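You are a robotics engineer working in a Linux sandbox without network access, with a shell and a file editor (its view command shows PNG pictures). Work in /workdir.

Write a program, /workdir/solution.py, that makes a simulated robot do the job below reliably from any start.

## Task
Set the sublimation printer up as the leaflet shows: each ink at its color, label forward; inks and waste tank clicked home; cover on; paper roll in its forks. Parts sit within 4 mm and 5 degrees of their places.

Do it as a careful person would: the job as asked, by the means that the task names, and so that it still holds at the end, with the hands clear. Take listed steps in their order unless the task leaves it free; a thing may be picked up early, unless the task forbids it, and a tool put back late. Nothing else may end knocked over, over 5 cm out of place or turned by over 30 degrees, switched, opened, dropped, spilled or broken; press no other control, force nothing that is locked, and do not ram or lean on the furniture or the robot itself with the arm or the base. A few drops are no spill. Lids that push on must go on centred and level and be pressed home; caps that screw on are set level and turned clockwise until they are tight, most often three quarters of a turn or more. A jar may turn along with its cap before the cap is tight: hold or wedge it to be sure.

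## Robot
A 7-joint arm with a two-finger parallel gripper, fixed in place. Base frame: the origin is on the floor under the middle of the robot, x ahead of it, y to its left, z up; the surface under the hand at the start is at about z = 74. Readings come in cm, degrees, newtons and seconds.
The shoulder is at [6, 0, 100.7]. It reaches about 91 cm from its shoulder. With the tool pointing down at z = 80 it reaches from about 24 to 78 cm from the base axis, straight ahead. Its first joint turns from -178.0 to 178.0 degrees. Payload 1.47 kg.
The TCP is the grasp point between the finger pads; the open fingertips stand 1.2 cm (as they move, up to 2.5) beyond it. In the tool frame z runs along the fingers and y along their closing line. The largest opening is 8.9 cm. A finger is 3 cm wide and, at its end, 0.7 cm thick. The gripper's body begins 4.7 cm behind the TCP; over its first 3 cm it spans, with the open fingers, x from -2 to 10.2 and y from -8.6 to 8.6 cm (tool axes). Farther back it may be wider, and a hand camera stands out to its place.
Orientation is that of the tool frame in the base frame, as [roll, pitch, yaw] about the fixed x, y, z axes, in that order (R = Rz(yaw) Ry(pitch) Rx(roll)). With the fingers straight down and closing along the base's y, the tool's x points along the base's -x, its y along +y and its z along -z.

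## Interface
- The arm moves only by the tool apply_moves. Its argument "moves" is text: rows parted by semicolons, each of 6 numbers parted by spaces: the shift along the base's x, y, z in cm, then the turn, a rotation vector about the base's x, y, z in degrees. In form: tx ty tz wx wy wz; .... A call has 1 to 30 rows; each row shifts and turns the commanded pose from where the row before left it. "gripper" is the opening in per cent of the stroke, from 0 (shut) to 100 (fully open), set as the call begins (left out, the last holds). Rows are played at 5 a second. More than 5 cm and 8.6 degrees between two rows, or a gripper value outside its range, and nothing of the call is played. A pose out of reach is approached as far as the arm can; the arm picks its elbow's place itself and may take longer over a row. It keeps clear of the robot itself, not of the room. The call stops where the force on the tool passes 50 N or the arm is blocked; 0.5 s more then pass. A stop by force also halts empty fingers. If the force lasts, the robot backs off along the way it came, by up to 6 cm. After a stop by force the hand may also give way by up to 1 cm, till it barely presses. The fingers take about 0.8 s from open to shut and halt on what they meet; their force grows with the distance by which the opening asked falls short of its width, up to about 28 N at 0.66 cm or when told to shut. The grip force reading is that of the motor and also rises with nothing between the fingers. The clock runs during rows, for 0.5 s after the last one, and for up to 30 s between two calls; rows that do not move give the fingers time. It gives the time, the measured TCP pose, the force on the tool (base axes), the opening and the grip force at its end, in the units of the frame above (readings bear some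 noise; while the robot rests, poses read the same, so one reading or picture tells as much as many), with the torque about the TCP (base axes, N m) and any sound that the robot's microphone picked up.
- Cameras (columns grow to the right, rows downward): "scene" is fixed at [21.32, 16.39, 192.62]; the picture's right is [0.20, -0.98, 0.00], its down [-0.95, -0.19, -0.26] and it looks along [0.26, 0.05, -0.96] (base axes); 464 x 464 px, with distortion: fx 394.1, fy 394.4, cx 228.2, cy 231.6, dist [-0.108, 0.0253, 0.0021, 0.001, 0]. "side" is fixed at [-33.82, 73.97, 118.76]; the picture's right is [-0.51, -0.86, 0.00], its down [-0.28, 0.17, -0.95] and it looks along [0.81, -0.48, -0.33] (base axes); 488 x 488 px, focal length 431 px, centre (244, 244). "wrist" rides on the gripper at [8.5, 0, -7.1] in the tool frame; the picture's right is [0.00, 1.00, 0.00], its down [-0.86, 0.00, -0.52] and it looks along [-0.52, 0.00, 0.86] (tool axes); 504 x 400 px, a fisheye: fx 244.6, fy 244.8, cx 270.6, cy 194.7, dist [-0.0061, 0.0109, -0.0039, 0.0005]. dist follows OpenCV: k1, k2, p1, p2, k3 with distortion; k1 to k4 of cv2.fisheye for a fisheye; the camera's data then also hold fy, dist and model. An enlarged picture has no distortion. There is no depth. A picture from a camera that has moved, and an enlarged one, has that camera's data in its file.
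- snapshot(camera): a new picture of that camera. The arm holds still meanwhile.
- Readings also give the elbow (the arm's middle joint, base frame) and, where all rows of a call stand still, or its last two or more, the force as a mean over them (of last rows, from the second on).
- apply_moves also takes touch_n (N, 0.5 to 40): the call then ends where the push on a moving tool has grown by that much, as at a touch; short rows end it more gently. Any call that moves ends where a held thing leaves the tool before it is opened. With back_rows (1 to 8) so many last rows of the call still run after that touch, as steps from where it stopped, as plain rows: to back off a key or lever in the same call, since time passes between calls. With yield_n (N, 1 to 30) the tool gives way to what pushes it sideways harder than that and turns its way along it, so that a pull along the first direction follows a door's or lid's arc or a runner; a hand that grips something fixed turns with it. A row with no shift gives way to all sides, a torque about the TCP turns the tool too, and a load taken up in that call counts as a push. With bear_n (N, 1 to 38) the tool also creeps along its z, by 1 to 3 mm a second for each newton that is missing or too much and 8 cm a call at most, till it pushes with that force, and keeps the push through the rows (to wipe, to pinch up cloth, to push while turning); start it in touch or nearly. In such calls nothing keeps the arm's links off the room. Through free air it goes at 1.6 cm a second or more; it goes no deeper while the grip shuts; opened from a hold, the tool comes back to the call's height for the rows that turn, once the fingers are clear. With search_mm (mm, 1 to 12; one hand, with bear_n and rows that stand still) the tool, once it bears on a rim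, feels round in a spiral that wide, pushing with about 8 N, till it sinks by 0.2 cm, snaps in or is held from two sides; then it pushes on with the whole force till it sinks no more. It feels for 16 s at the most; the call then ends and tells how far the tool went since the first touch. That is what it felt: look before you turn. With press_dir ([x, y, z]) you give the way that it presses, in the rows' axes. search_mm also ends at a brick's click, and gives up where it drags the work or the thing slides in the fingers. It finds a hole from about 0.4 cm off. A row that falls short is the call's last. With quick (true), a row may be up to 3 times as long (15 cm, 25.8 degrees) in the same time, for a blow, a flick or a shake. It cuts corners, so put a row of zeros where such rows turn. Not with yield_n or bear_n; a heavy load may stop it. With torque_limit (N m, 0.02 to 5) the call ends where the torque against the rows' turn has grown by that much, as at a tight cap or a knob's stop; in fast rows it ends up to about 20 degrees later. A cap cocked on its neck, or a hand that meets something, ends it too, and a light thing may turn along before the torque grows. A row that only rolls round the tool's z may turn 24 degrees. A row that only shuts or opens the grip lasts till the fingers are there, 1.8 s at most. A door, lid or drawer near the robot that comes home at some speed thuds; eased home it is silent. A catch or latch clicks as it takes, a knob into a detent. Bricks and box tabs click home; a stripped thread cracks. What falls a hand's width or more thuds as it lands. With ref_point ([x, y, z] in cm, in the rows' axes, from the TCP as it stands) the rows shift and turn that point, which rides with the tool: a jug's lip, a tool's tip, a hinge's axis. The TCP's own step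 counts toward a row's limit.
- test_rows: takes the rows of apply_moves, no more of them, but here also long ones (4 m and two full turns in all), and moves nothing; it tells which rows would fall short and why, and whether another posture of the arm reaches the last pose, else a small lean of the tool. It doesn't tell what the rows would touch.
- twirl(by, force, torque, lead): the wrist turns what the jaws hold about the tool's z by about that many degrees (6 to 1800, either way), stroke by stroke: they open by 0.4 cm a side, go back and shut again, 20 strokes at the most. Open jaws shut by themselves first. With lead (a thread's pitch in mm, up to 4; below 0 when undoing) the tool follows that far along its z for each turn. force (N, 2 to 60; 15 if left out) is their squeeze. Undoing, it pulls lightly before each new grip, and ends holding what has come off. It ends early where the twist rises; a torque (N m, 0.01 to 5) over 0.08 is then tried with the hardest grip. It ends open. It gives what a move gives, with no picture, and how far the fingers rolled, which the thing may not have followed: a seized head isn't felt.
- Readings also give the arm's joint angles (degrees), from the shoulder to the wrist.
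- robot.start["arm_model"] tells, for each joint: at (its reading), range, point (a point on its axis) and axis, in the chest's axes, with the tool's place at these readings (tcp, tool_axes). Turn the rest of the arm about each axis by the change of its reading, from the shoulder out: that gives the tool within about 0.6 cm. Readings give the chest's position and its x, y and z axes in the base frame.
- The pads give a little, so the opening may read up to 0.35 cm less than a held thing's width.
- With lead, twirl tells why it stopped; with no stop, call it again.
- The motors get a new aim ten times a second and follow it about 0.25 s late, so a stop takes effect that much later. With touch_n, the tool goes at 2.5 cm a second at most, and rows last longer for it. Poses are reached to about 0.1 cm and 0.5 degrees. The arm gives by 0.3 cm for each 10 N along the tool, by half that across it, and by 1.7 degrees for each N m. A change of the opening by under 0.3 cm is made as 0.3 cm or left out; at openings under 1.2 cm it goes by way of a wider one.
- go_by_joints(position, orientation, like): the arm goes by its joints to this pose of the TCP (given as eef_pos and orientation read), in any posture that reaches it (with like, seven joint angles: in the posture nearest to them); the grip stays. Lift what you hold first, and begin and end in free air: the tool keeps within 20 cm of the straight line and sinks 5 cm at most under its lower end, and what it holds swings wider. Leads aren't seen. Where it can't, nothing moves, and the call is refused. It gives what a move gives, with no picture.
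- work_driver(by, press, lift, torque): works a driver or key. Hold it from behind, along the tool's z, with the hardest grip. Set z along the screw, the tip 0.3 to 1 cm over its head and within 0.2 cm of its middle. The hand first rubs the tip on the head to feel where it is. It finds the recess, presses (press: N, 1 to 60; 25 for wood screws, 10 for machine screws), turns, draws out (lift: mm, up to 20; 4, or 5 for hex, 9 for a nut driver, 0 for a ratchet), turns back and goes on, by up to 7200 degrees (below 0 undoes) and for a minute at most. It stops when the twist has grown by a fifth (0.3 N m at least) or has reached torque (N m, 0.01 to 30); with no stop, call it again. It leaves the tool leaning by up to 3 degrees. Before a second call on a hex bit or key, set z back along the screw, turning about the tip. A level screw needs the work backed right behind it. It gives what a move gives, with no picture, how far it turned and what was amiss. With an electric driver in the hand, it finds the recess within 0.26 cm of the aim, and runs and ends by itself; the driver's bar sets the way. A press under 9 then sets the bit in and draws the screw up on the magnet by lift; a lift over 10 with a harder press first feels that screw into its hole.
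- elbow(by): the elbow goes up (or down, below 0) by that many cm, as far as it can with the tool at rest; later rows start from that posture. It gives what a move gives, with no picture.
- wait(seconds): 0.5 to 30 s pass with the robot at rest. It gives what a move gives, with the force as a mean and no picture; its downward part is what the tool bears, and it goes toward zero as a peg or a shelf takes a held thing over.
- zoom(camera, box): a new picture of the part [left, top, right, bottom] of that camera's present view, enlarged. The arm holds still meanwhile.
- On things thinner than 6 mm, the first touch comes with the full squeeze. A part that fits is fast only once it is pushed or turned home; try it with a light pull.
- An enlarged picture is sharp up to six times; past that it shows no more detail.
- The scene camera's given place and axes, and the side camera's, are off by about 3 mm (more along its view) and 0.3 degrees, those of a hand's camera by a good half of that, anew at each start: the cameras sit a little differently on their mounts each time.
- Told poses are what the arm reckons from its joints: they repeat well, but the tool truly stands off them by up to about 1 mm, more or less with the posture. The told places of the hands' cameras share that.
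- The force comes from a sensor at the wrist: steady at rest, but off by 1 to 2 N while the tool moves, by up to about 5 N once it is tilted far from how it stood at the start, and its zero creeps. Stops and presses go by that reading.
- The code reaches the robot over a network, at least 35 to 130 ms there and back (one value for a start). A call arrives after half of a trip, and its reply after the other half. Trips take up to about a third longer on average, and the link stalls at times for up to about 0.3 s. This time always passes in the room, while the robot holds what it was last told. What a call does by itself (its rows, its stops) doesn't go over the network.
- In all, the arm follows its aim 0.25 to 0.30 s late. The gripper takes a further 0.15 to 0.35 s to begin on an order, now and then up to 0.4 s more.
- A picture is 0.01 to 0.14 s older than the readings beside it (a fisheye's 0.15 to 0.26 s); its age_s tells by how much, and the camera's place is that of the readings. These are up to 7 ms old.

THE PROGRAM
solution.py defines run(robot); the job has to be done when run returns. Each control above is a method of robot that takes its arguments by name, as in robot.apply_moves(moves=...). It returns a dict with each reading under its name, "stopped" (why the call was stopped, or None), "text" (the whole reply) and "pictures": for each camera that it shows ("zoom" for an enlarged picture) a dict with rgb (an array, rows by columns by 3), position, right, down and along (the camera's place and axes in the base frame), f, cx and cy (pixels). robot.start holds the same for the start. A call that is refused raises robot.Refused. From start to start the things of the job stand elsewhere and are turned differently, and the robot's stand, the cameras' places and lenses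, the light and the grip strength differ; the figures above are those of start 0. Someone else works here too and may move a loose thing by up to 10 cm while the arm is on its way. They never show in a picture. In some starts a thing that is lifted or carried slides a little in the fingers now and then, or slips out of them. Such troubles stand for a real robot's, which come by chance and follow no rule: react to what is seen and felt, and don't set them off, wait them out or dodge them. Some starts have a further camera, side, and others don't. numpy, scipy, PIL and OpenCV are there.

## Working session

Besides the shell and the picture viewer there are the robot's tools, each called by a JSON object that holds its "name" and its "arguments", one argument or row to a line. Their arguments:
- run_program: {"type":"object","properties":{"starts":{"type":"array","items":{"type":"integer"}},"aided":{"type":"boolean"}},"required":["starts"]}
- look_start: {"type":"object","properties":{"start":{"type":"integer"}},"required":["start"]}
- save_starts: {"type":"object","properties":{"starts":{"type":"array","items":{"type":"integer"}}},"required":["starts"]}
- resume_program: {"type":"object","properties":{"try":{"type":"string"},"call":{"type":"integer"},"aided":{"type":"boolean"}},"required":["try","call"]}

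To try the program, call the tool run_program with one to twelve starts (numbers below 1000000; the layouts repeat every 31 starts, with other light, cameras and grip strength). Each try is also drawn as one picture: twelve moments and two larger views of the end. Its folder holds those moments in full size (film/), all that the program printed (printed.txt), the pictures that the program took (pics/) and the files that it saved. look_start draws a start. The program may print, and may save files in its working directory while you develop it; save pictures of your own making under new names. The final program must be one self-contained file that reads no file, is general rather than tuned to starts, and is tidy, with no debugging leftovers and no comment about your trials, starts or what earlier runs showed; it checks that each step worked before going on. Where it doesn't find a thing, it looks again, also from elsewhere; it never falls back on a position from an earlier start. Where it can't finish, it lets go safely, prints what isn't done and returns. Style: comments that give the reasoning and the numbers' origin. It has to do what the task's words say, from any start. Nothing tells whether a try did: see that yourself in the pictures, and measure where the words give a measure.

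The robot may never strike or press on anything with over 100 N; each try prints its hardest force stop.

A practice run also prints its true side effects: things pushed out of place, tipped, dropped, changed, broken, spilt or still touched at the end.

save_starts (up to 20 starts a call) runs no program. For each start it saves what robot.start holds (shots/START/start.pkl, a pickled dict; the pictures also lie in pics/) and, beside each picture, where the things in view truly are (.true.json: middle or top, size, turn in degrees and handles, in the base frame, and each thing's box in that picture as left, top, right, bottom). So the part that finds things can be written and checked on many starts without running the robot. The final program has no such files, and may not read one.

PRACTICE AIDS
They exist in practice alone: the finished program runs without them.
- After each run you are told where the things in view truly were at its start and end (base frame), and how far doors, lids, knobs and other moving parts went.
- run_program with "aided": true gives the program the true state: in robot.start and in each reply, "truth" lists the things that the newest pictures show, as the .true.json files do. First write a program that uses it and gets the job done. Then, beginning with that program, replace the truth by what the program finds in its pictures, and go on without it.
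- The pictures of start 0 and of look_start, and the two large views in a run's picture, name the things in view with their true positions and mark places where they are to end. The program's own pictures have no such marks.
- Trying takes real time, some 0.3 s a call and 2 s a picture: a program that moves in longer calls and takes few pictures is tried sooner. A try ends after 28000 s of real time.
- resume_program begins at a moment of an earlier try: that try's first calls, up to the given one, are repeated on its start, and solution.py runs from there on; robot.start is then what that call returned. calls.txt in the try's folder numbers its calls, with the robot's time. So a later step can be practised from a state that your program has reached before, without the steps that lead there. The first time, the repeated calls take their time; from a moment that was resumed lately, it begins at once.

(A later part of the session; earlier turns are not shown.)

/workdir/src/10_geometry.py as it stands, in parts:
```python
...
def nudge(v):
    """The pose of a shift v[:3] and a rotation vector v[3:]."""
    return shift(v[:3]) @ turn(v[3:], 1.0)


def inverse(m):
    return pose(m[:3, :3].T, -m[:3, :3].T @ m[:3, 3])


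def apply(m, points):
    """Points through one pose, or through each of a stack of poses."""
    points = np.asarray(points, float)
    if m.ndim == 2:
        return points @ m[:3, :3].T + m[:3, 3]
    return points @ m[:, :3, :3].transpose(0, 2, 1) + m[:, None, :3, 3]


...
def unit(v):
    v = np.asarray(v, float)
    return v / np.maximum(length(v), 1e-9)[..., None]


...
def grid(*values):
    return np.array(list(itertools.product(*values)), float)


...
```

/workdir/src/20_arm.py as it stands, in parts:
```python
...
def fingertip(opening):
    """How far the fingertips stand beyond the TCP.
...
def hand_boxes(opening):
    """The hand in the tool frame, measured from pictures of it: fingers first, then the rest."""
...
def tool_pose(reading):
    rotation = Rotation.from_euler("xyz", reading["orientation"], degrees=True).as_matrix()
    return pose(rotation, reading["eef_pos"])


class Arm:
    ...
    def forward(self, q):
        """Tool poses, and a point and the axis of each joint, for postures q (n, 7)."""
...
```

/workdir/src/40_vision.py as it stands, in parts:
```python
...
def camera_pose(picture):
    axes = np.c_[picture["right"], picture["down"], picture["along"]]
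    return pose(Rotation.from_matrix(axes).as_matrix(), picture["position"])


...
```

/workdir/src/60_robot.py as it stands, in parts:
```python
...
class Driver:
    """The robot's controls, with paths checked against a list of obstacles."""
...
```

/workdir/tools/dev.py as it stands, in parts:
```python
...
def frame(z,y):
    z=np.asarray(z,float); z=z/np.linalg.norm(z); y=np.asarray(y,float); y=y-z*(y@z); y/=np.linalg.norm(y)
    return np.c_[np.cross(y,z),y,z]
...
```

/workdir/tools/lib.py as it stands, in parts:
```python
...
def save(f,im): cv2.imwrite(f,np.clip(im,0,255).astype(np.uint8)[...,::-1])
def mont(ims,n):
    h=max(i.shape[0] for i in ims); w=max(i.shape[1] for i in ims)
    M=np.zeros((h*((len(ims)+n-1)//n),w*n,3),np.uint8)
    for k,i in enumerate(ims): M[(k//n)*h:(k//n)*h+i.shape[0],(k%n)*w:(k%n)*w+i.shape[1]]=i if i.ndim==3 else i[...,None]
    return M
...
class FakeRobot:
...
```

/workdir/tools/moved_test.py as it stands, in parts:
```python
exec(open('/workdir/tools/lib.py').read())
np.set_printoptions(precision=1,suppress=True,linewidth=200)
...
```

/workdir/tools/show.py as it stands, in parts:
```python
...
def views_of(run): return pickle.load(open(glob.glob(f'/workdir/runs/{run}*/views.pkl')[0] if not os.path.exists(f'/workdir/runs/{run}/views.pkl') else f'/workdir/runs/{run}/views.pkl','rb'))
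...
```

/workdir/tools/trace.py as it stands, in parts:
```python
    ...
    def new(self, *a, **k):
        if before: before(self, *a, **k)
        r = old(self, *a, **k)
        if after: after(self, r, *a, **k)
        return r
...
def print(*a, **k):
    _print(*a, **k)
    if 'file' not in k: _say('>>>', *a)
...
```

View /tmp/a.png

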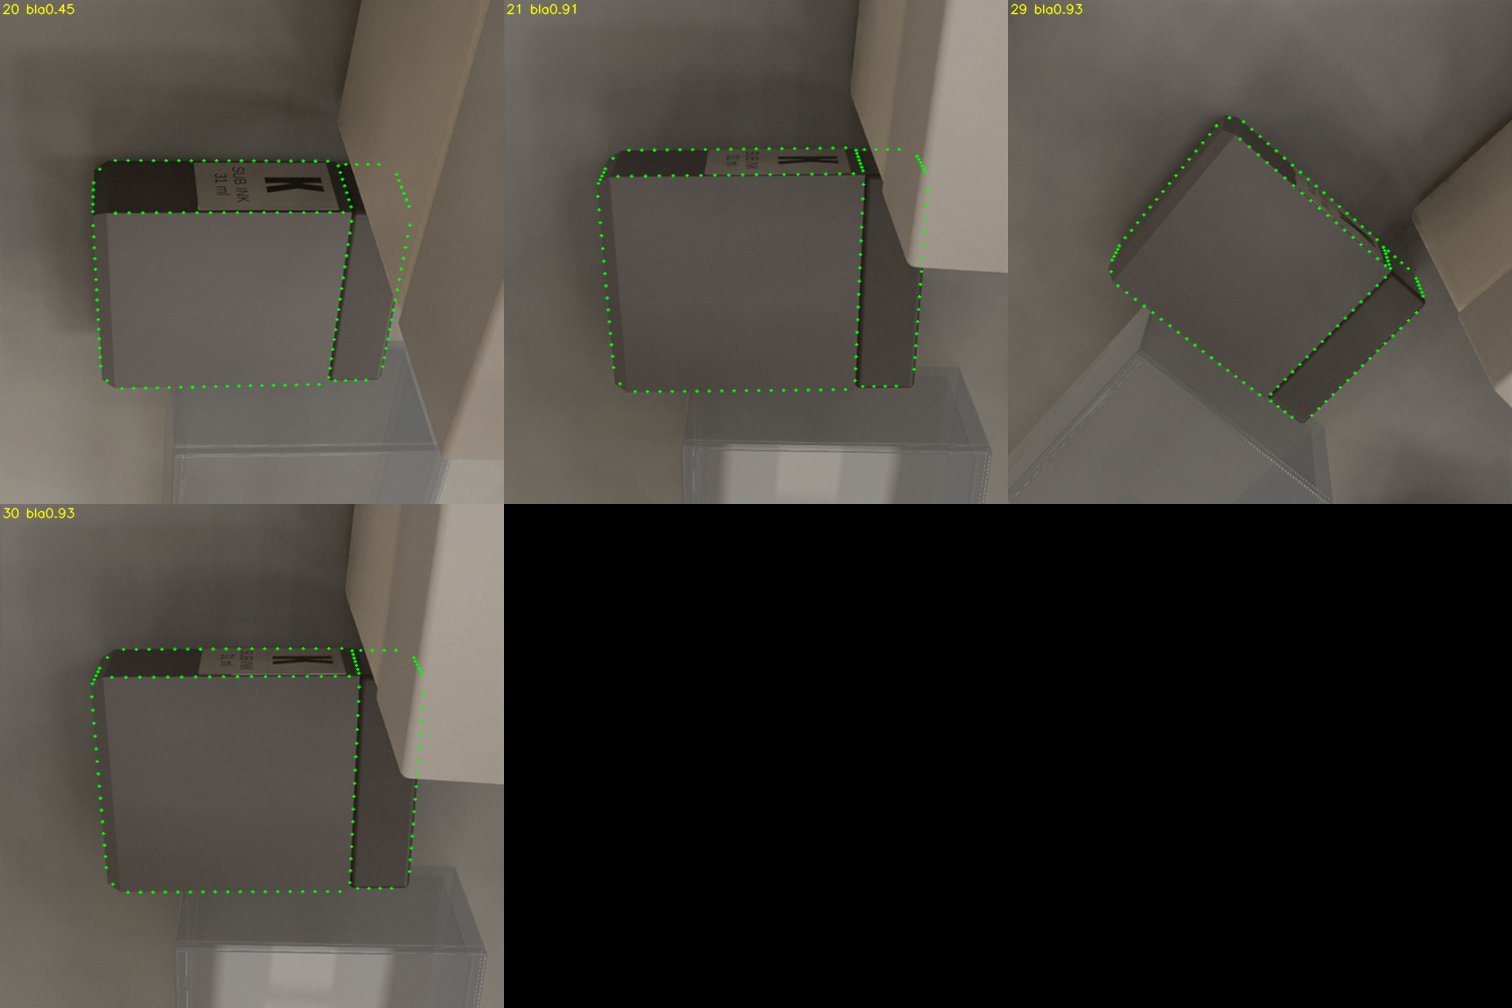

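```bash
cd /workdir && cat src/20_arm.py | sed -n 1,141p; python - <<'E'
exec(open('/workdir/tools/show.py').read())
np.set_printoptions(precision=2,suppress=True,linewidth=200)
P=nudge(np.array([54.65,20.78,74.02,-0.01,0.07,-45.15]))
V=views_of('029_start1')
d=Driver(FakeRobot(1))
print(d.mount)
import json
print(open('/workdir/runs/029_start1/calls.txt').read()[:300])
E
ls runs/029_start1/pics | head -30
```

```text
# ----------------------------------------------------------------------------
# The hand's shape and the arm's kinematics.
# ----------------------------------------------------------------------------

FULL_OPENING = 8.89


def fingertip(opening):
    """How far the fingertips stand beyond the TCP.

    The fingers ride on links 5.5 cm long, which gives the data sheet's 1.2 cm
    when open and 2.5 cm at most.
    """
    return np.sqrt(5.5 ** 2 - (opening / 2 - 0.9) ** 2) - 3.0


def hand_boxes(opening):
    """The hand in the tool frame, measured from pictures of it: fingers first, then the rest."""
    tip, inner = fingertip(opening), opening / 2
    boxes = []
    for s in (1, -1):
        boxes += [Box((-1.6, 1.6), (s * inner, s * (inner + 0.7)), (tip - 4.0, tip)),
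                  Box((-0.9, 0.9), (s * inner, s * (inner + 1.35)), (tip - 4.0, tip - 0.8))]
    for s in (1, -1):
        boxes += [Box((-1.5, 1.5), (s * (inner - 0.1), s * (inner + 1.7)), (-5.0, tip - 4.0)),
                  Box((-0.7, 0.7), (s * inner, s * (inner + 3.0)), (-8.5, tip - 4.7)),
                  Box((-0.7, 0.7), (s * inner, s * (5.6 + 0.34 * opening)), (-8.5, tip - 6.0))]
    return boxes + [Box((-2.3, 2.3), (-5, 5), (-8, -4.7)), Box((-3.1, 3.1), (-5, 5), (-11.5, -8)),
                    Box((-3.7, 3.7), (-4.6, 4.6), (-15, -11.5)), Box((-5.6, -3), (-2, 2), (-12.2, -7.8))]


def hand_balls(opening, spacing=2.1):
    """The hand as balls (centres, radii): its boxes' surfaces, the camera on its stalk, the flange."""
    points = np.vstack([box.surface(spacing) for box in hand_boxes(opening)])
    balls = np.array([[9.2, 0, -8.2, 1.9], [7.0, 0, -9.9, 1.0], [5.0, 0, -11.3, 1.2], [0, -4.7, -16.6, 1.4],
                      [0, 0, -16.5, 4.2], [0, 0, -20, 4.6], [0, 0, -24, 4.8], [0, 0, -27, 4.8]])
    return np.vstack([points, balls[:, :3]]), np.r_[np.zeros(len(points)), balls[:, 3]]


def hand_gaps(tools, openings, obstacles, needed):
    """The hand's gap to the obstacles at each tool pose; once it is under needed it isn't refined."""
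    least = np.full(len(tools), 99.0)
    for spacing, count in ((99, 32), (99, None), (2.1, None)):  # the fingers' corners, all corners, all over
        for opening in openings:
            centres, radii = hand_balls(opening, spacing)
            left = np.flatnonzero(least >= needed)
            for some in np.array_split(left, len(left) // 300 + 1):  # in lots, to spare memory
                found = gaps(apply(tools[some], centres[:count]), radii[:count], obstacles)
                least[some] = np.minimum(least[some], found)
    return least


def tool_pose(reading):
    rotation = Rotation.from_euler("xyz", reading["orientation"], degrees=True).as_matrix()
    return pose(rotation, reading["eef_pos"])


class Arm:
    """Forward and inverse kinematics for many postures at once, from the robot's own arm model."""

    LINK_RADII = np.array([7.0, 8.0, 7.0, 7.0, 7.0, 7.5, 5.0])  # from pictures of the arm, rounded up

    def __init__(self, start):
        model = start["arm_model"]
        chest = pose(np.array(start["chest axes"]).T, start["chest position"])
        self.zero = np.array(model["at"], float)
        self.points = apply(chest, model["point"])
        self.axes = unit(np.array(model["axis"]) @ chest[:3, :3].T)
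        self.tool = tool_pose(start)
        self.shoulder = self.points[1]
        # Room is left at each joint's ends for the small moves that follow a plan.
        self.limits = np.array(model["range"], float) + [7, -7]
        self.limits[3, 0] = 33  # the elbow is straight at 23 degrees
        self.limits[4], self.limits[5, 0] = (-140, 140), 6  # the wrist is never turned inside out

    def forward(self, q):
        """Tool poses, and a point and the axis of each joint, for postures q (n, 7)."""
        q = np.atleast_2d(q)
        frame = np.tile(np.eye(4), (len(q), 1, 1))
        points, axes = np.empty((2, len(q), 7, 3))
        for i, (point, axis) in enumerate(zip(self.points, self.axes)):
            points[:, i] = frame[:, :3, :3] @ point + frame[:, :3, 3]
            axes[:, i] = frame[:, :3, :3] @ axis
            k = np.cross(np.eye(3), axis)
            angle = np.radians(q[:, i] - self.zero[i])[:, None, None]
            joint = np.tile(np.eye(4), (len(q), 1, 1))
            joint[:, :3, :3] += np.sin(angle) * k + (1 - np.cos(angle)) * (k @ k)
            joint[:, :3, 3] = point - joint[:, :3, :3] @ point
            frame = frame @ joint
        return frame @ self.tool, points, axes

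    def links(self, points):
        """Centres of the balls that stand for the upper arm, the elbow, the forearm and the wrist."""
        shoulder, elbow, wrist, flange = points[:, 1], points[:, 3], points[:, 5], points[:, 6]
        forearm = [elbow + t * (wrist - elbow) for t in (0, 0.25, 0.5, 0.75, 1)]
        return np.stack([(shoulder + elbow) / 2] + forearm + [flange], axis=1)

    def strain(self, q):
        """A cost for nearing joint limits, swinging the elbow out sideways, and folding the hand in."""
        room = np.minimum(q - self.limits[:, 0], self.limits[:, 1] - q)
        return ((np.maximum(1 - room / 22, 0) ** 2).sum(axis=-1) + (q[..., 2] / 70) ** 2
                + (np.maximum(q[..., 3] - 130, 0) / 25) ** 2)

    def reach(self, goals, q, rounds=30, relax=True):
        """Damped least squares from postures q to the goals; gives postures and which got there."""
        q = np.array(q, float)
        for step in range(rounds):
            tool, points, axes = self.forward(q)
            spin = Rotation.from_matrix(goals[:, :3, :3] @ tool[:, :3, :3].transpose(0, 2, 1)).as_rotvec()
            error = np.c_[(goals[:, :3, 3] - tool[:, :3, 3]) / 30, spin]  # 30 cm count as one radian
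            jac = np.concatenate([np.cross(axes, tool[:, None, :3, 3] - points) / 30, axes], axis=2)
            low, high = q - self.limits[:, 0], self.limits[:, 1] - q
            mobility = np.where(np.minimum(low, high) < 0.5, 0.03, 1.0)[:, :, None]
            wish = np.zeros_like(q)
            if relax and step < rounds - 6:
                wish = np.radians(0.4 * (np.maximum(22 - low, 0) - np.maximum(22 - high, 0)))
                wish[:, 2] -= np.radians(0.08 * q[:, 2])
            rest = error - np.einsum("nj,njk->nk", wish, jac)
            gram = jac.transpose(0, 2, 1) @ (mobility * jac) + 3e-4 * np.eye(6)
            move = np.degrees(wish + (mobility * jac @ np.linalg.solve(gram, rest[:, :, None]))[:, :, 0])
            move *= 25 / np.maximum(np.abs(move).max(axis=1, keepdims=True), 25)
            q = np.clip(q + move, self.limits[:, 0], self.limits[:, 1])
        return q, length(error) < 0.003

    def postures(self, goals):
        """Elbow-up postures for each goal, from seeds all round the wrist: (goal's index, posture)."""
        goals = np.asarray(goals)
        wrist = goals[:, :3, 3] - 24.7 * goals[:, :3, 2] - self.shoulder  # 24.7 cm: TCP to the wrist's plane
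        index = np.repeat(np.flatnonzero(length(wrist) < 72.5), 9)  # 64.9 cm of arm and 7.6 of wrist offset
        if not len(index):
            return index, np.zeros((0, 7))
        q = np.tile([0.0, 15, 0, 90, 0, 80, 0], (len(index), 1))
        q[:, 0] = np.degrees(np.arctan2(wrist[index, 1], wrist[index, 0]))
        q[:, [4, 6]] = np.tile(grid((-70, 0, 70), (-125, 0, 125)), (len(index) // 9, 1))
        q, reached = self.reach(goals[index], q)
        reached &= (self.forward(q)[1][:, 3, 2] > self.shoulder[2] - 6) & (np.abs(q[:, 2]) < 100)
        index, q = index[reached], q[reached]
        _, first = np.unique(np.c_[index, np.round(q[:, [4, 6]] / 40)], axis=0, return_index=True)
        return index[first], q[first]


[[ 0.   -0.86 -0.52  8.48]
 [ 1.    0.    0.    0.02]
 [-0.   -0.52  0.86 -6.92]
 [ 0.    0.    0.    1.  ]]
1 1.1 s wait
2 2.7 s go_by_joints
3 2.8 s zoom
4 6.7 s go_by_joints
5 8.4 s go_by_joints
6 10.2 s go_by_joints
7 11.8 s go_by_joints
8 12.9 s go_by_joints
9 14.0 s wait
10 14.1 s zoom
11 16.3 s go_by_joints
12 17.8 s go_by_joints
13 18.9 s wait
14 18.9 s zoom
15 20.9 s go_by_joints
16 22.2 s go_by_j
000_scene.json
000_scene.png
000_side.json
000_side.png
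000_wrist.json
000_wrist.png
003_zoom.json
003_zoom.png
012_zoom.json
012_zoom.png
017_zoom.json
017_zoom.png
022_zoom.json
022_zoom.png
024_zoom.json
024_zoom.png
025_zoom.json
025_zoom.png
026_zoom.json
026_zoom.png
027_zoom.json
027_zoom.png
028_zoom.json
028_zoom.png
029_zoom.json
029_zoom.png
030_zoom.json
030_zoom.png
038_zoom.json
038_zoom.png
```

```bash
cd /workdir && python - <<'E'
exec(open('/workdir/tools/show.py').read())
np.set_printoptions(precision=2,suppress=True,linewidth=200)
P=nudge(np.array([54.65,20.78,74.02,-0.01,0.07,-45.15]))
V=views_of('029_start1')
d=Driver(FakeRobot(1))
q=np.array([42,33,6,82,-4,65,90.])
T=d.arm.forward(q)[0][0]
print(inverse(P)@T)
T2=T.copy(); T2[2,3]=77.6
for name,pts in (('corner',[(-18,11.5,10.7)]),('edge',[(-18,9,10.7),(-16,11.5,10.7)]),('fork',[(-13,9.8,15.6),(-13,4.6,15.6)])):
    print(name,apply(inverse(T2)@P,pts))
m=[m for m in V[30]['marks']][0][3]
print('ink',apply(inverse(T2)@m,grid((-1.1,1.1),(-2.5,2.5),(0,7))))
m=[m for m in V[24]['marks'] if m[1]=='cover'][0][3]
print('cover',apply(inverse(T2)@m,grid((-6.5,6.5),(-3.4,3.4),(4.3,))))
print(fingertip(8.6))
for b in hand_boxes(8.6): print(b.frame[:3,3]-b.half,b.frame[:3,3]+b.half)
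E
python -c "
from PIL import Image
im=Image.open('/workdir/runs/029_start1/film.png'); print(im.size)"; ls runs/029_start1/film
```

```text
[[  1.     0.07   0.01 -21.21]
 [  0.07  -1.     0.    13.11]
 [  0.01  -0.    -1.    16.4 ]
 [  0.     0.     0.     1.  ]]
corner [[ 3.14  1.81 -7.11]]
edge [[ 2.97  4.3  -7.12]
 [ 5.14  1.94 -7.1 ]]
fork [[  8.06   3.83 -11.98]
 [  7.71   9.01 -12.  ]]
ink [[ 1.91 -3.45  3.62]
 [ 1.95  3.55  3.59]
 [-3.09 -3.42  3.58]
 [-3.05  3.58  3.55]
 [ 1.93 -3.46  1.42]
 [ 1.96  3.54  1.39]
 [-3.07 -3.43  1.38]
 [-3.04  3.57  1.35]]
cover [[ -3.19  -1.72  -0.76]
 [ -3.33   5.08  -0.75]
 [-16.19  -1.99  -0.83]
 [-16.33   4.81  -0.83]]
1.3231932642434572
[-1.6   4.3  -2.68] [1.6  5.   1.32]
[-0.9   4.3  -2.68] [0.9  5.65 0.52]
[-1.6  -5.   -2.68] [ 1.6  -4.3   1.32]
[-0.9  -5.65 -2.68] [ 0.9  -4.3   0.52]
[-1.5  4.2 -5. ] [ 1.5   6.   -2.68]
[-0.7  4.3 -8.5] [ 0.7   7.3  -3.38]
[-0.7  4.3 -8.5] [ 0.7   8.52 -4.68]
[-1.5 -6.  -5. ] [ 1.5  -4.2  -2.68]
[-0.7 -7.3 -8.5] [ 0.7  -4.3  -3.38]
[-0.7  -8.52 -8.5 ] [ 0.7  -4.3  -4.68]
[-2.3 -5.  -8. ] [ 2.3  5.  -4.7]
[ -3.1  -5.  -11.5] [ 3.1  5.  -8. ]
[ -3.7  -4.6 -15. ] [  3.7   4.6 -11.5]
[ -5.6  -2.  -12.2] [-3.   2.  -7.8]
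(1280, 1000)
00_0s.png
01_23s.png
02_70s.png
03_94s.png
04_144s.png
05_189s.png
06_266s.png
07_328s.png
08_406s.png
09_504s.png
10_626s.png
11_757s.png
```

```bash
cd /workdir && python - <<'E'
from PIL import Image
ims=[Image.open(f'/workdir/runs/029_start1/film/{n}.png') for n in ('04_144s','05_189s')]
print(ims[0].size)
W=sum(i.size[0] for i in ims)
m=Image.new('RGB',(W,ims[0].size[1]))
m.paste(ims[0],(0,0)); m.paste(ims[1],(ims[0].size[0],0)); m.save('/tmp/a.png')
E
cat runs/029_start1/pics/0[67]*_zoom.json | head -c 1500; ls runs/029_start1/pics | sed -n 30,70p | tr '\n' ' '
```

```text
(640, 400)
{"position": [13.07, 11.28, 179.83], "right": [0.2564, -0.9666, 0.0], "down": [-0.8794, -0.2333, -0.4149], "along": [0.4011, 0.1064, -0.9098], "f": 973.9, "cx": 216.7, "cy": 210.1, "age_s": 0.018}{"position": [13.07, 11.28, 179.83], "right": [0.2564, -0.9666, 0.0], "down": [-0.8794, -0.2333, -0.4149], "along": [0.4011, 0.1064, -0.9098], "f": 1078.6, "cx": 466.3, "cy": -87.7, "age_s": 0.018}{"position": [13.07, 11.28, 179.83], "right": [0.2564, -0.9666, 0.0], "down": [-0.8794, -0.2333, -0.4149], "along": [0.4011, 0.1064, -0.9098], "f": 1160.2, "cx": 583.4, "cy": 104.9, "age_s": 0.025}{"position": [13.07, 11.28, 179.83], "right": [0.2564, -0.9666, 0.0], "down": [-0.8794, -0.2333, -0.4149], "along": [0.4011, 0.1064, -0.9098], "f": 1197.5, "cx": 158.3, "cy": 71.4, "age_s": 0.018}{"position": [13.07, 11.28, 179.83], "right": [0.2564, -0.9666, 0.0], "down": [-0.8794, -0.2333, -0.4149], "along": [0.4011, 0.1064, -0.9098], "f": 1284.4, "cx": 283.1, "cy": 267.7, "age_s": 0.035}{"position": [13.07, 11.28, 179.83], "right": [0.2564, -0.9666, 0.0], "down": [-0.8794, -0.2333, -0.4149], "along": [0.4011, 0.1064, -0.9098], "f": 1254.7, "cx": -149.2, "cy": 238.3, "age_s": 0.019}{"position":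 [13.07, 11.28, 179.83], "right": [0.2564, -0.9666, 0.0], "down": [-0.8794, -0.2333, -0.4149], "along": [0.4011, 0.1064, -0.9098], "f": 1345.1, "cx": -27.0, "cy": 433.2, "age_s": 0.045}038_zoom.png 045_zoom.json 045_zoom.png 069_zoom.json 069_zoom.png 070_zoom.json 070_zoom.png 071_zoom.json 071_zoom.png 072_zoom.json 072_zoom.png 073_zoom.json 073_zoom.png 074_zoom.json 074_zoom.png 075_zoom.json 075_zoom.png 084_zoom.json 084_zoom.png 090_zoom.json 090_zoom.png 102_zoom.json 102_zoom.png 103_zoom.json 103_zoom.png 104_zoom.json 104_zoom.png 105_zoom.json 105_zoom.png 106_zoom.json 106_zoom.png 107_zoom.json 107_zoom.png 108_zoom.json 108_zoom.png 114_zoom.json 114_zoom.png 120_zoom.json 120_zoom.png 128_zoom.json 128_zoom.png 
```

View /tmp/a.png

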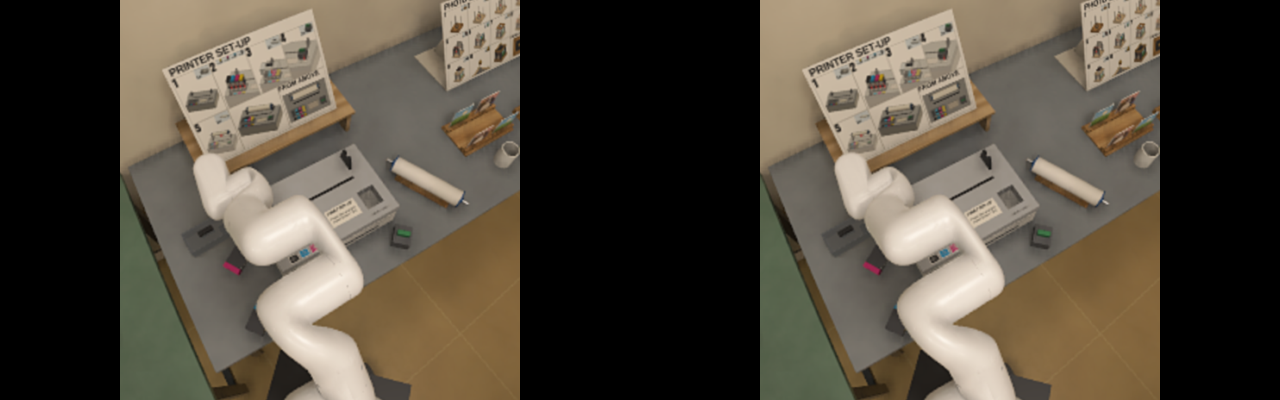

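```bash
cd /workdir && cat tools/lib.py | head -60; ls runs | head -12; ls pics | head; ls runs/00*/pics | grep -c zoom
```

```text
import glob, json, pickle, time, sys, os
for _f in sorted(glob.glob('/workdir/src/[1-9]*.py')):
    exec(compile(open(_f).read(), _f, 'exec'))
def load_pic(path):
    j=json.load(open(path[:-4]+'.json')); j=j.get('camera',j)
    j['rgb']=cv2.imread(path)[...,::-1].copy(); return j
def truth(s):
    th={}
    for f in glob.glob(f'/workdir/shots/{s%31}/pics/*.true.json'):
        for t in json.load(open(f))['things']: th[t['name']]=t
    return th
def true_printer(s):
    t=truth(s).get('sublimation printer',dict(centre=[0,0],yaw=0)); return shift(*t['centre'][:2],74)@turn(Z,t['yaw'])
def save(f,im): cv2.imwrite(f,np.clip(im,0,255).astype(np.uint8)[...,::-1])
def mont(ims,n):
    h=max(i.shape[0] for i in ims); w=max(i.shape[1] for i in ims)
    M=np.zeros((h*((len(ims)+n-1)//n),w*n,3),np.uint8)
    for k,i in enumerate(ims): M[(k//n)*h:(k//n)*h+i.shape[0],(k%n)*w:(k%n)*w+i.shape[1]]=i if i.ndim==3 else i[...,None]
    return M
def draw(view,items,im=None,text=''):
    im=np.clip(view.rgb,0,255).astype(np.uint8).copy() if im is None else im
    for shape,P,col in items:
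        pts,_=shape.seen_from(apply(inverse(P),view.eye)); pts=apply(P,pts); pts=pts[view.sees(pts)]
        for u in view.pixels(apply(inverse(view.camera),pts)): cv2.circle(im,(int((u[0]-.5)*8),int((u[1]-.5)*8)),8,col,-1,cv2.LINE_AA,3)
    if text: cv2.putText(im,text,(4,16),0,.5,(255,255,0),1,cv2.LINE_AA)
    return im
PRINTERS={13:(51.08,24.26,-45),15:(47.55,34.8,-45),26:(48.28,-18.99,-90),2:(53.6,-23.93,-90),12:(47.34,27.14,-45)}
NAMES={'black ink':'black ink cartridge','cyan ink':'cyan ink cartridge','magenta ink':'magenta ink cartridge','yellow ink':'yellow ink cartridge','cover':'ink bay cover','waste tank':'waste ink tank','paper roll':'transfer paper roll','cradle':'roll cradle'}
def true_pose(name,t):
    c=np.array(t['centre'])
    if 'ink'==name[-3:]: return shift(c)@turn(Z,t['yaw'])@turn(Y,-90)@shift(0,0,-3.5)
    if name=='paper roll': return shift(c)@turn(Z,t['yaw'])
    if name=='cradle': return shift(c[0],c[1],74)@turn(Z,t['yaw']+90)
    return shift(c[0],c[1],74)@turn(Z,t['yaw'])
class FakeRobot:
    class Refused(Exception): pass
    def __init__(s,n): s.start=pickle.load(open(f'/workdir/shots/{n}/start.pkl','rb'))
def printer_of(s):
    s%=31
    if s in PRINTERS: x,y,a=PRINTERS[s]; return shift(x,y,74)@turn(Z,a)
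    return true_printer(s) if 'sublimation printer' in truth(s) else None
002_start1
004_start1
005_start1
006_start1
007_start1
008_start1
009_start1
010_start0
010_start10
010_start11
010_start12
010_start2
158
```

```bash
cd /workdir && python - <<'E'
exec(open('/workdir/tools/lib.py').read())
ims=[]
for s in range(31):
    try: st=FakeRobot(s).start
    except Exception: continue
    if 'side' not in st['pictures']: continue
    p=st['pictures']['side']; T=tool_pose(st); C=camera_pose(p)
    def px(P):
        l=apply(inverse(C),P); return np.array([p['cx'],p['cy']])+p['f']*l[...,:2]/l[...,2:], l[...,2]
    c,dz=px(apply(T,np.array([[4,0,-8.]]))); c=c[0]; h=int(14*p['f']/dz[0])
    x0,y0=int(c[0])-h,int(c[1])-h
    if x0<0 or y0<0: continue
    k=400/(2*h)
    im=cv2.resize(p['rgb'][y0:y0+2*h,x0:x0+2*h],(400,400),interpolation=cv2.INTER_CUBIC)
    im=(255*(im/255.)**0.7).astype(np.uint8)
    for b in ([9.2, 0, -8.2, 1.9], [7.0, 0, -9.9, 1.0], [5.0, 0, -11.3, 1.2]):
        u,z=px(apply(T,np.array([b[:3]]))); cv2.circle(im,tuple(((u[0]-[x0,y0])*k).astype(int).tolist()),int(b[3]*p['f']/z[0]*k),(0,255,0),1)
    e=apply(inverse(T),C[:3,3]); cv2.putText(im,f'{s} {unit(e).round(2)}',(4,16),0,.5,(255,255,0),1)
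    ims.append(im)
save('/tmp/a.png',mont(ims[:12],4)); print(len(ims))
E
```

```text
19
```

View /tmp/a.png

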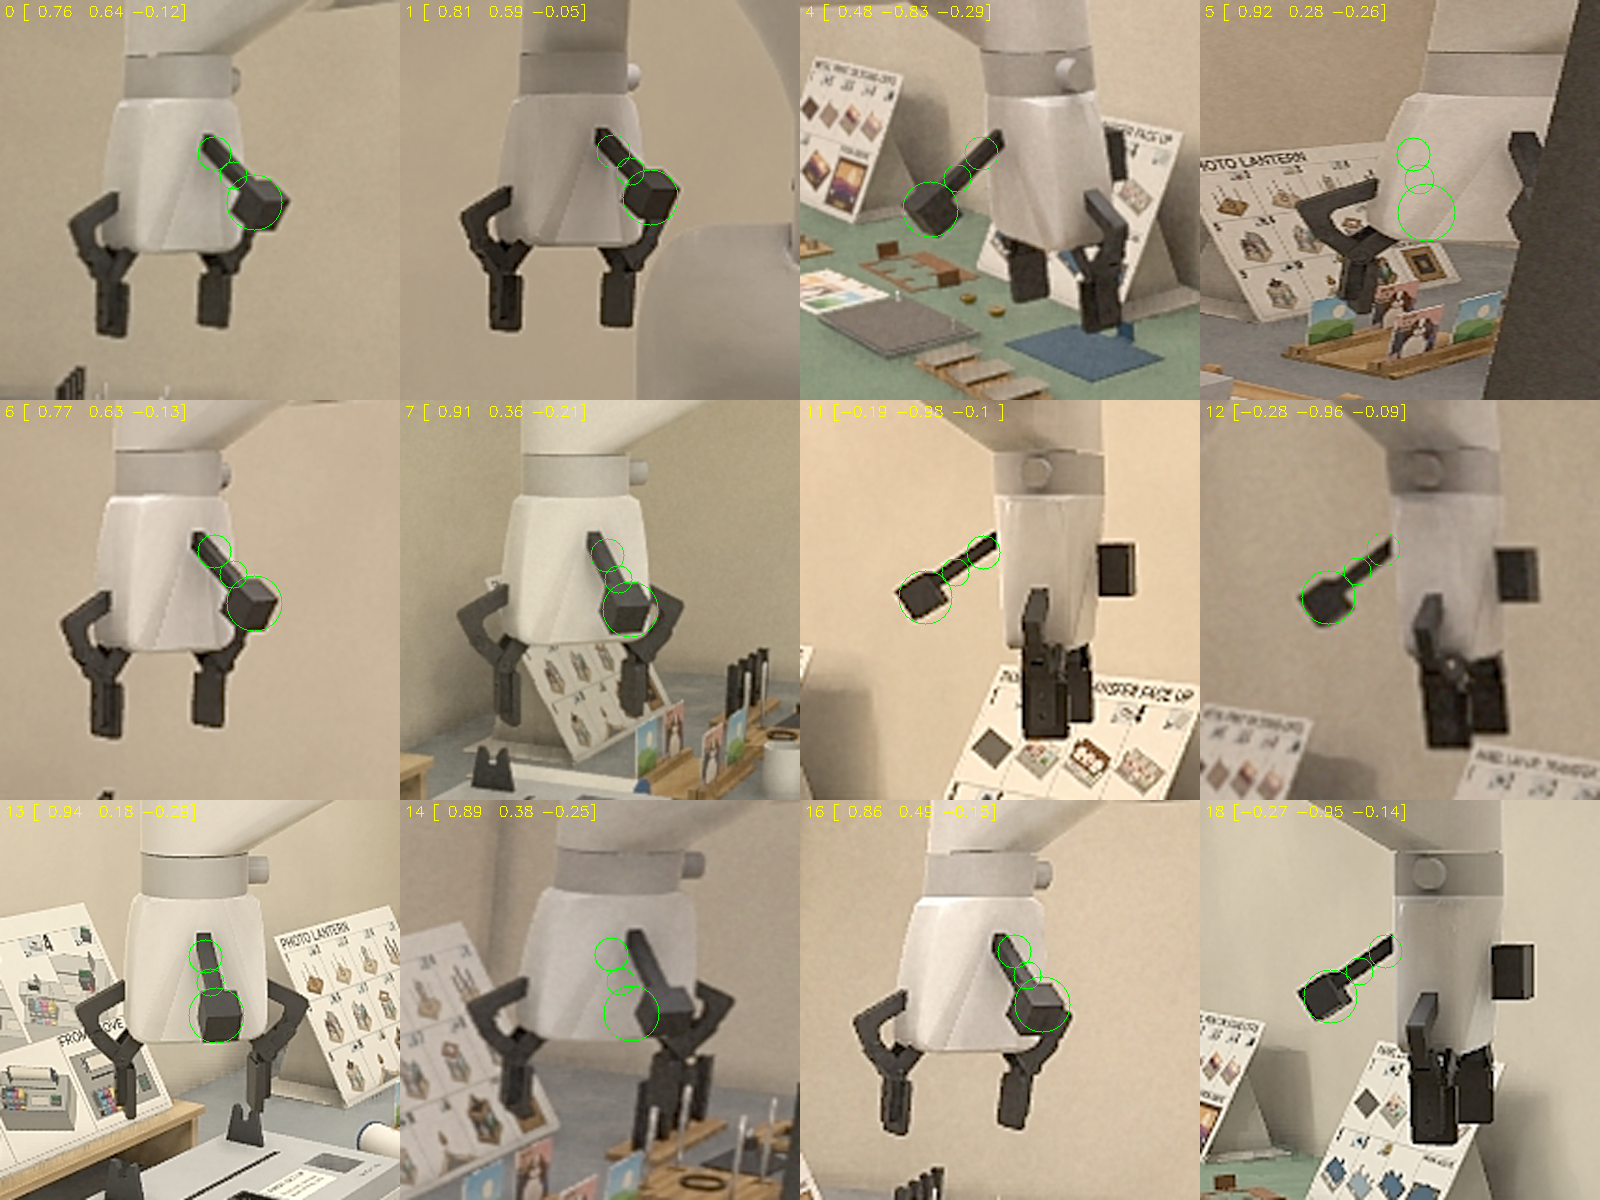

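```bash
cd /workdir && grep -E ">>>|SABOT|SURVEY|ADVANCE|survey (cover|yellow)" runs/029_start18/log.txt | cut -c1-150 | head -120
```

```text
[20] SURVEY
[24]   survey yellow ink [-35.17  -8.58   1.11  -0.8   -0.6   -0.  ]
[24]   survey cover [-30.72   4.92  -0.02   0.02   0.07  40.56]
[24] ADVANCE black ink
[96] SABOTAGE black ink leg 7 of 7 [ 0.49 -2.75 14.24  0.87 -0.5  -0.  ]
[100] >>> black ink: dropped on purpose
[102] SURVEY
[106]   survey yellow ink [-35.17  -8.58   1.11  -0.8   -0.6   -0.  ]
[106]   survey cover [-30.72   4.92  -0.02   0.02   0.07  40.56]
[106] ADVANCE black ink
[192] ADVANCE black ink
[217] ADVANCE cyan ink
[268] >>> cyan ink: stopped in row 1: the held thing left the tool; the commanded pose is now the measured one
[271] SURVEY
[273]   survey yellow ink [-35.17  -8.58   1.11  -0.8   -0.6   -0.  ]
[273]   survey cover [-30.72   4.92  -0.02   0.02   0.07  40.56]
[273] ADVANCE cyan ink
[330] ADVANCE cyan ink
[355] ADVANCE magenta ink
[404] ADVANCE magenta ink
[431] ADVANCE yellow ink
[469] SABOTAGE yellow ink leg 6 of 7 [ -8.54  -7.73  17.74 -10.7  -11.67  10.94]
[473] >>> yellow ink: dropped on purpose
[476] SURVEY
[478]   survey yellow ink None
[478]   survey cover [-30.72   4.92  -0.02   0.02   0.07  40.56]
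[478] ADVANCE yellow ink
[478] SURVEY
[478]   survey yellow ink None
[478]   survey cover [-30.72   4.92  -0.02   0.02   0.07  40.56]
[569] >>> yellow ink: it isn't to be seen
[571] SURVEY
[575]   survey yellow ink None
[575]   survey cover [-30.72   4.92  -0.02   0.02   0.07  40.56]
[575] ADVANCE yellow ink
[575] SURVEY
[575]   survey yellow ink None
[575]   survey cover [-30.72   4.92  -0.02   0.02   0.07  40.56]
[661] >>> yellow ink: it isn't to be seen
[662] SURVEY
[666]   survey yellow ink None
[666]   survey cover [-30.72   4.92  -0.02   0.02   0.07  40.56]
[666] ADVANCE yellow ink
[666] SURVEY
[666]   survey yellow ink None
[666]   survey cover [-30.72   4.92  -0.02   0.02   0.07  40.56]
[752] >>> yellow ink: it isn't to be seen
[754] SURVEY
[758]   survey yellow ink None
[758]   survey cover [-30.72   4.92  -0.02   0.02   0.07  40.56]
[758] ADVANCE yellow ink
[758] SURVEY
[758]   survey yellow ink None
[758]   survey cover [-30.72   4.92  -0.02   0.02   0.07  40.56]
[854] >>> yellow ink: it isn't where it was
[855] SURVEY
[857]   survey yellow ink None
[857]   survey cover [-30.72   4.92  -0.02   0.02   0.07  40.56]
[857] ADVANCE yellow ink
[857] SURVEY
[867]   survey yellow ink None
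[867]   survey cover [-30.72   4.92  -0.02   0.02   0.07  40.56]
[946] >>> yellow ink: it isn't to be seen
[948] SURVEY
[951]   survey yellow ink None
[951]   survey cover [-30.72   4.92  -0.02   0.02   0.07  40.56]
[951] ADVANCE yellow ink
[951] SURVEY
[951]   survey yellow ink None
[951]   survey cover [-30.72   4.92  -0.02   0.02   0.07  40.56]
[1070] >>> yellow ink: it isn't where it was
[1072] SURVEY
[1076]   survey yellow ink None
[1076]   survey cover [-30.72   4.92  -0.02   0.02   0.07  40.56]
[1076] ADVANCE yellow ink
[1076] SURVEY
[1089]   survey yellow ink None
[1089]   survey cover [-30.72   4.92  -0.02   0.02   0.07  40.56]
[1183] ADVANCE yellow ink
[1232] ADVANCE yellow ink
[1258] ADVANCE cover
[1295] SABOTAGE cover leg 3 of 6 [-19.98  -0.09  20.26  -0.04  -0.85  20.9 ]
[1300] >>> cover: dropped on purpose
[1302] SURVEY
[1306]   survey yellow ink [-4.79 -5.21  7.6   0.    0.    0.  ]
[1306]   survey cover [-11.79  -6.16  14.46  -8.77  -2.52  89.28]
[1306] ADVANCE cover
[1335] >>> cover: it isn't where it was
[1337] SURVEY
[1340]   survey yellow ink [-4.79 -5.21  7.6   0.    0.    0.  ]
[1340]   survey cover [-11.79  -6.16  14.46  -8.77  -2.49  89.29]
[1340] ADVANCE cover
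[1368] >>> cover: it isn't where it was
[1370] SURVEY
[1374]   survey yellow ink [-4.79 -5.21  7.6   0.    0.    0.  ]
[1374]   survey cover [14.29 -5.43 10.7  -0.1  -0.07 90.2 ]
[1374] ADVANCE cover
[1401] >>> cover: it isn't where it was
[1402] SURVEY
[1404]   survey yellow ink [-4.79 -5.21  7.6   0.    0.    0.  ]
[1404]   survey cover [-12.71  -5.21  11.5   -7.05 -11.18  86.64]
[1404] ADVANCE cover
[1442] >>> cover: it isn't where it was
[1444] SURVEY
[1447]   survey yellow ink [-4.79 -5.21  7.6   0.    0.    0.  ]
[1447]   survey cover [-13.32  -5.65  10.7   -0.03  -0.03  90.01]
[1447] ADVANCE cover
[1472] >>> cover: it isn't where it was
[1474] SURVEY
[1478]   survey yellow ink [-4.79 -5.21  7.6   0.    0.    0.  ]
[1478]   survey cover [ 14.17  -5.67  16.6  179.96  -0.08  90.23]
[1478] ADVANCE cover
[1502] >>> cover: it isn't where it was
[1504] SURVEY
[1508]   survey yellow ink [-4.79 -5.21  7.6   0.    0.    0.  ]
[1508]   survey cover None
[1508] ADVANCE cover
[1508] SURVEY
[1508]   survey yellow ink [-4.79 -5.21  7.6   0.    0.    0.  ]
[1508]   survey cover None
```

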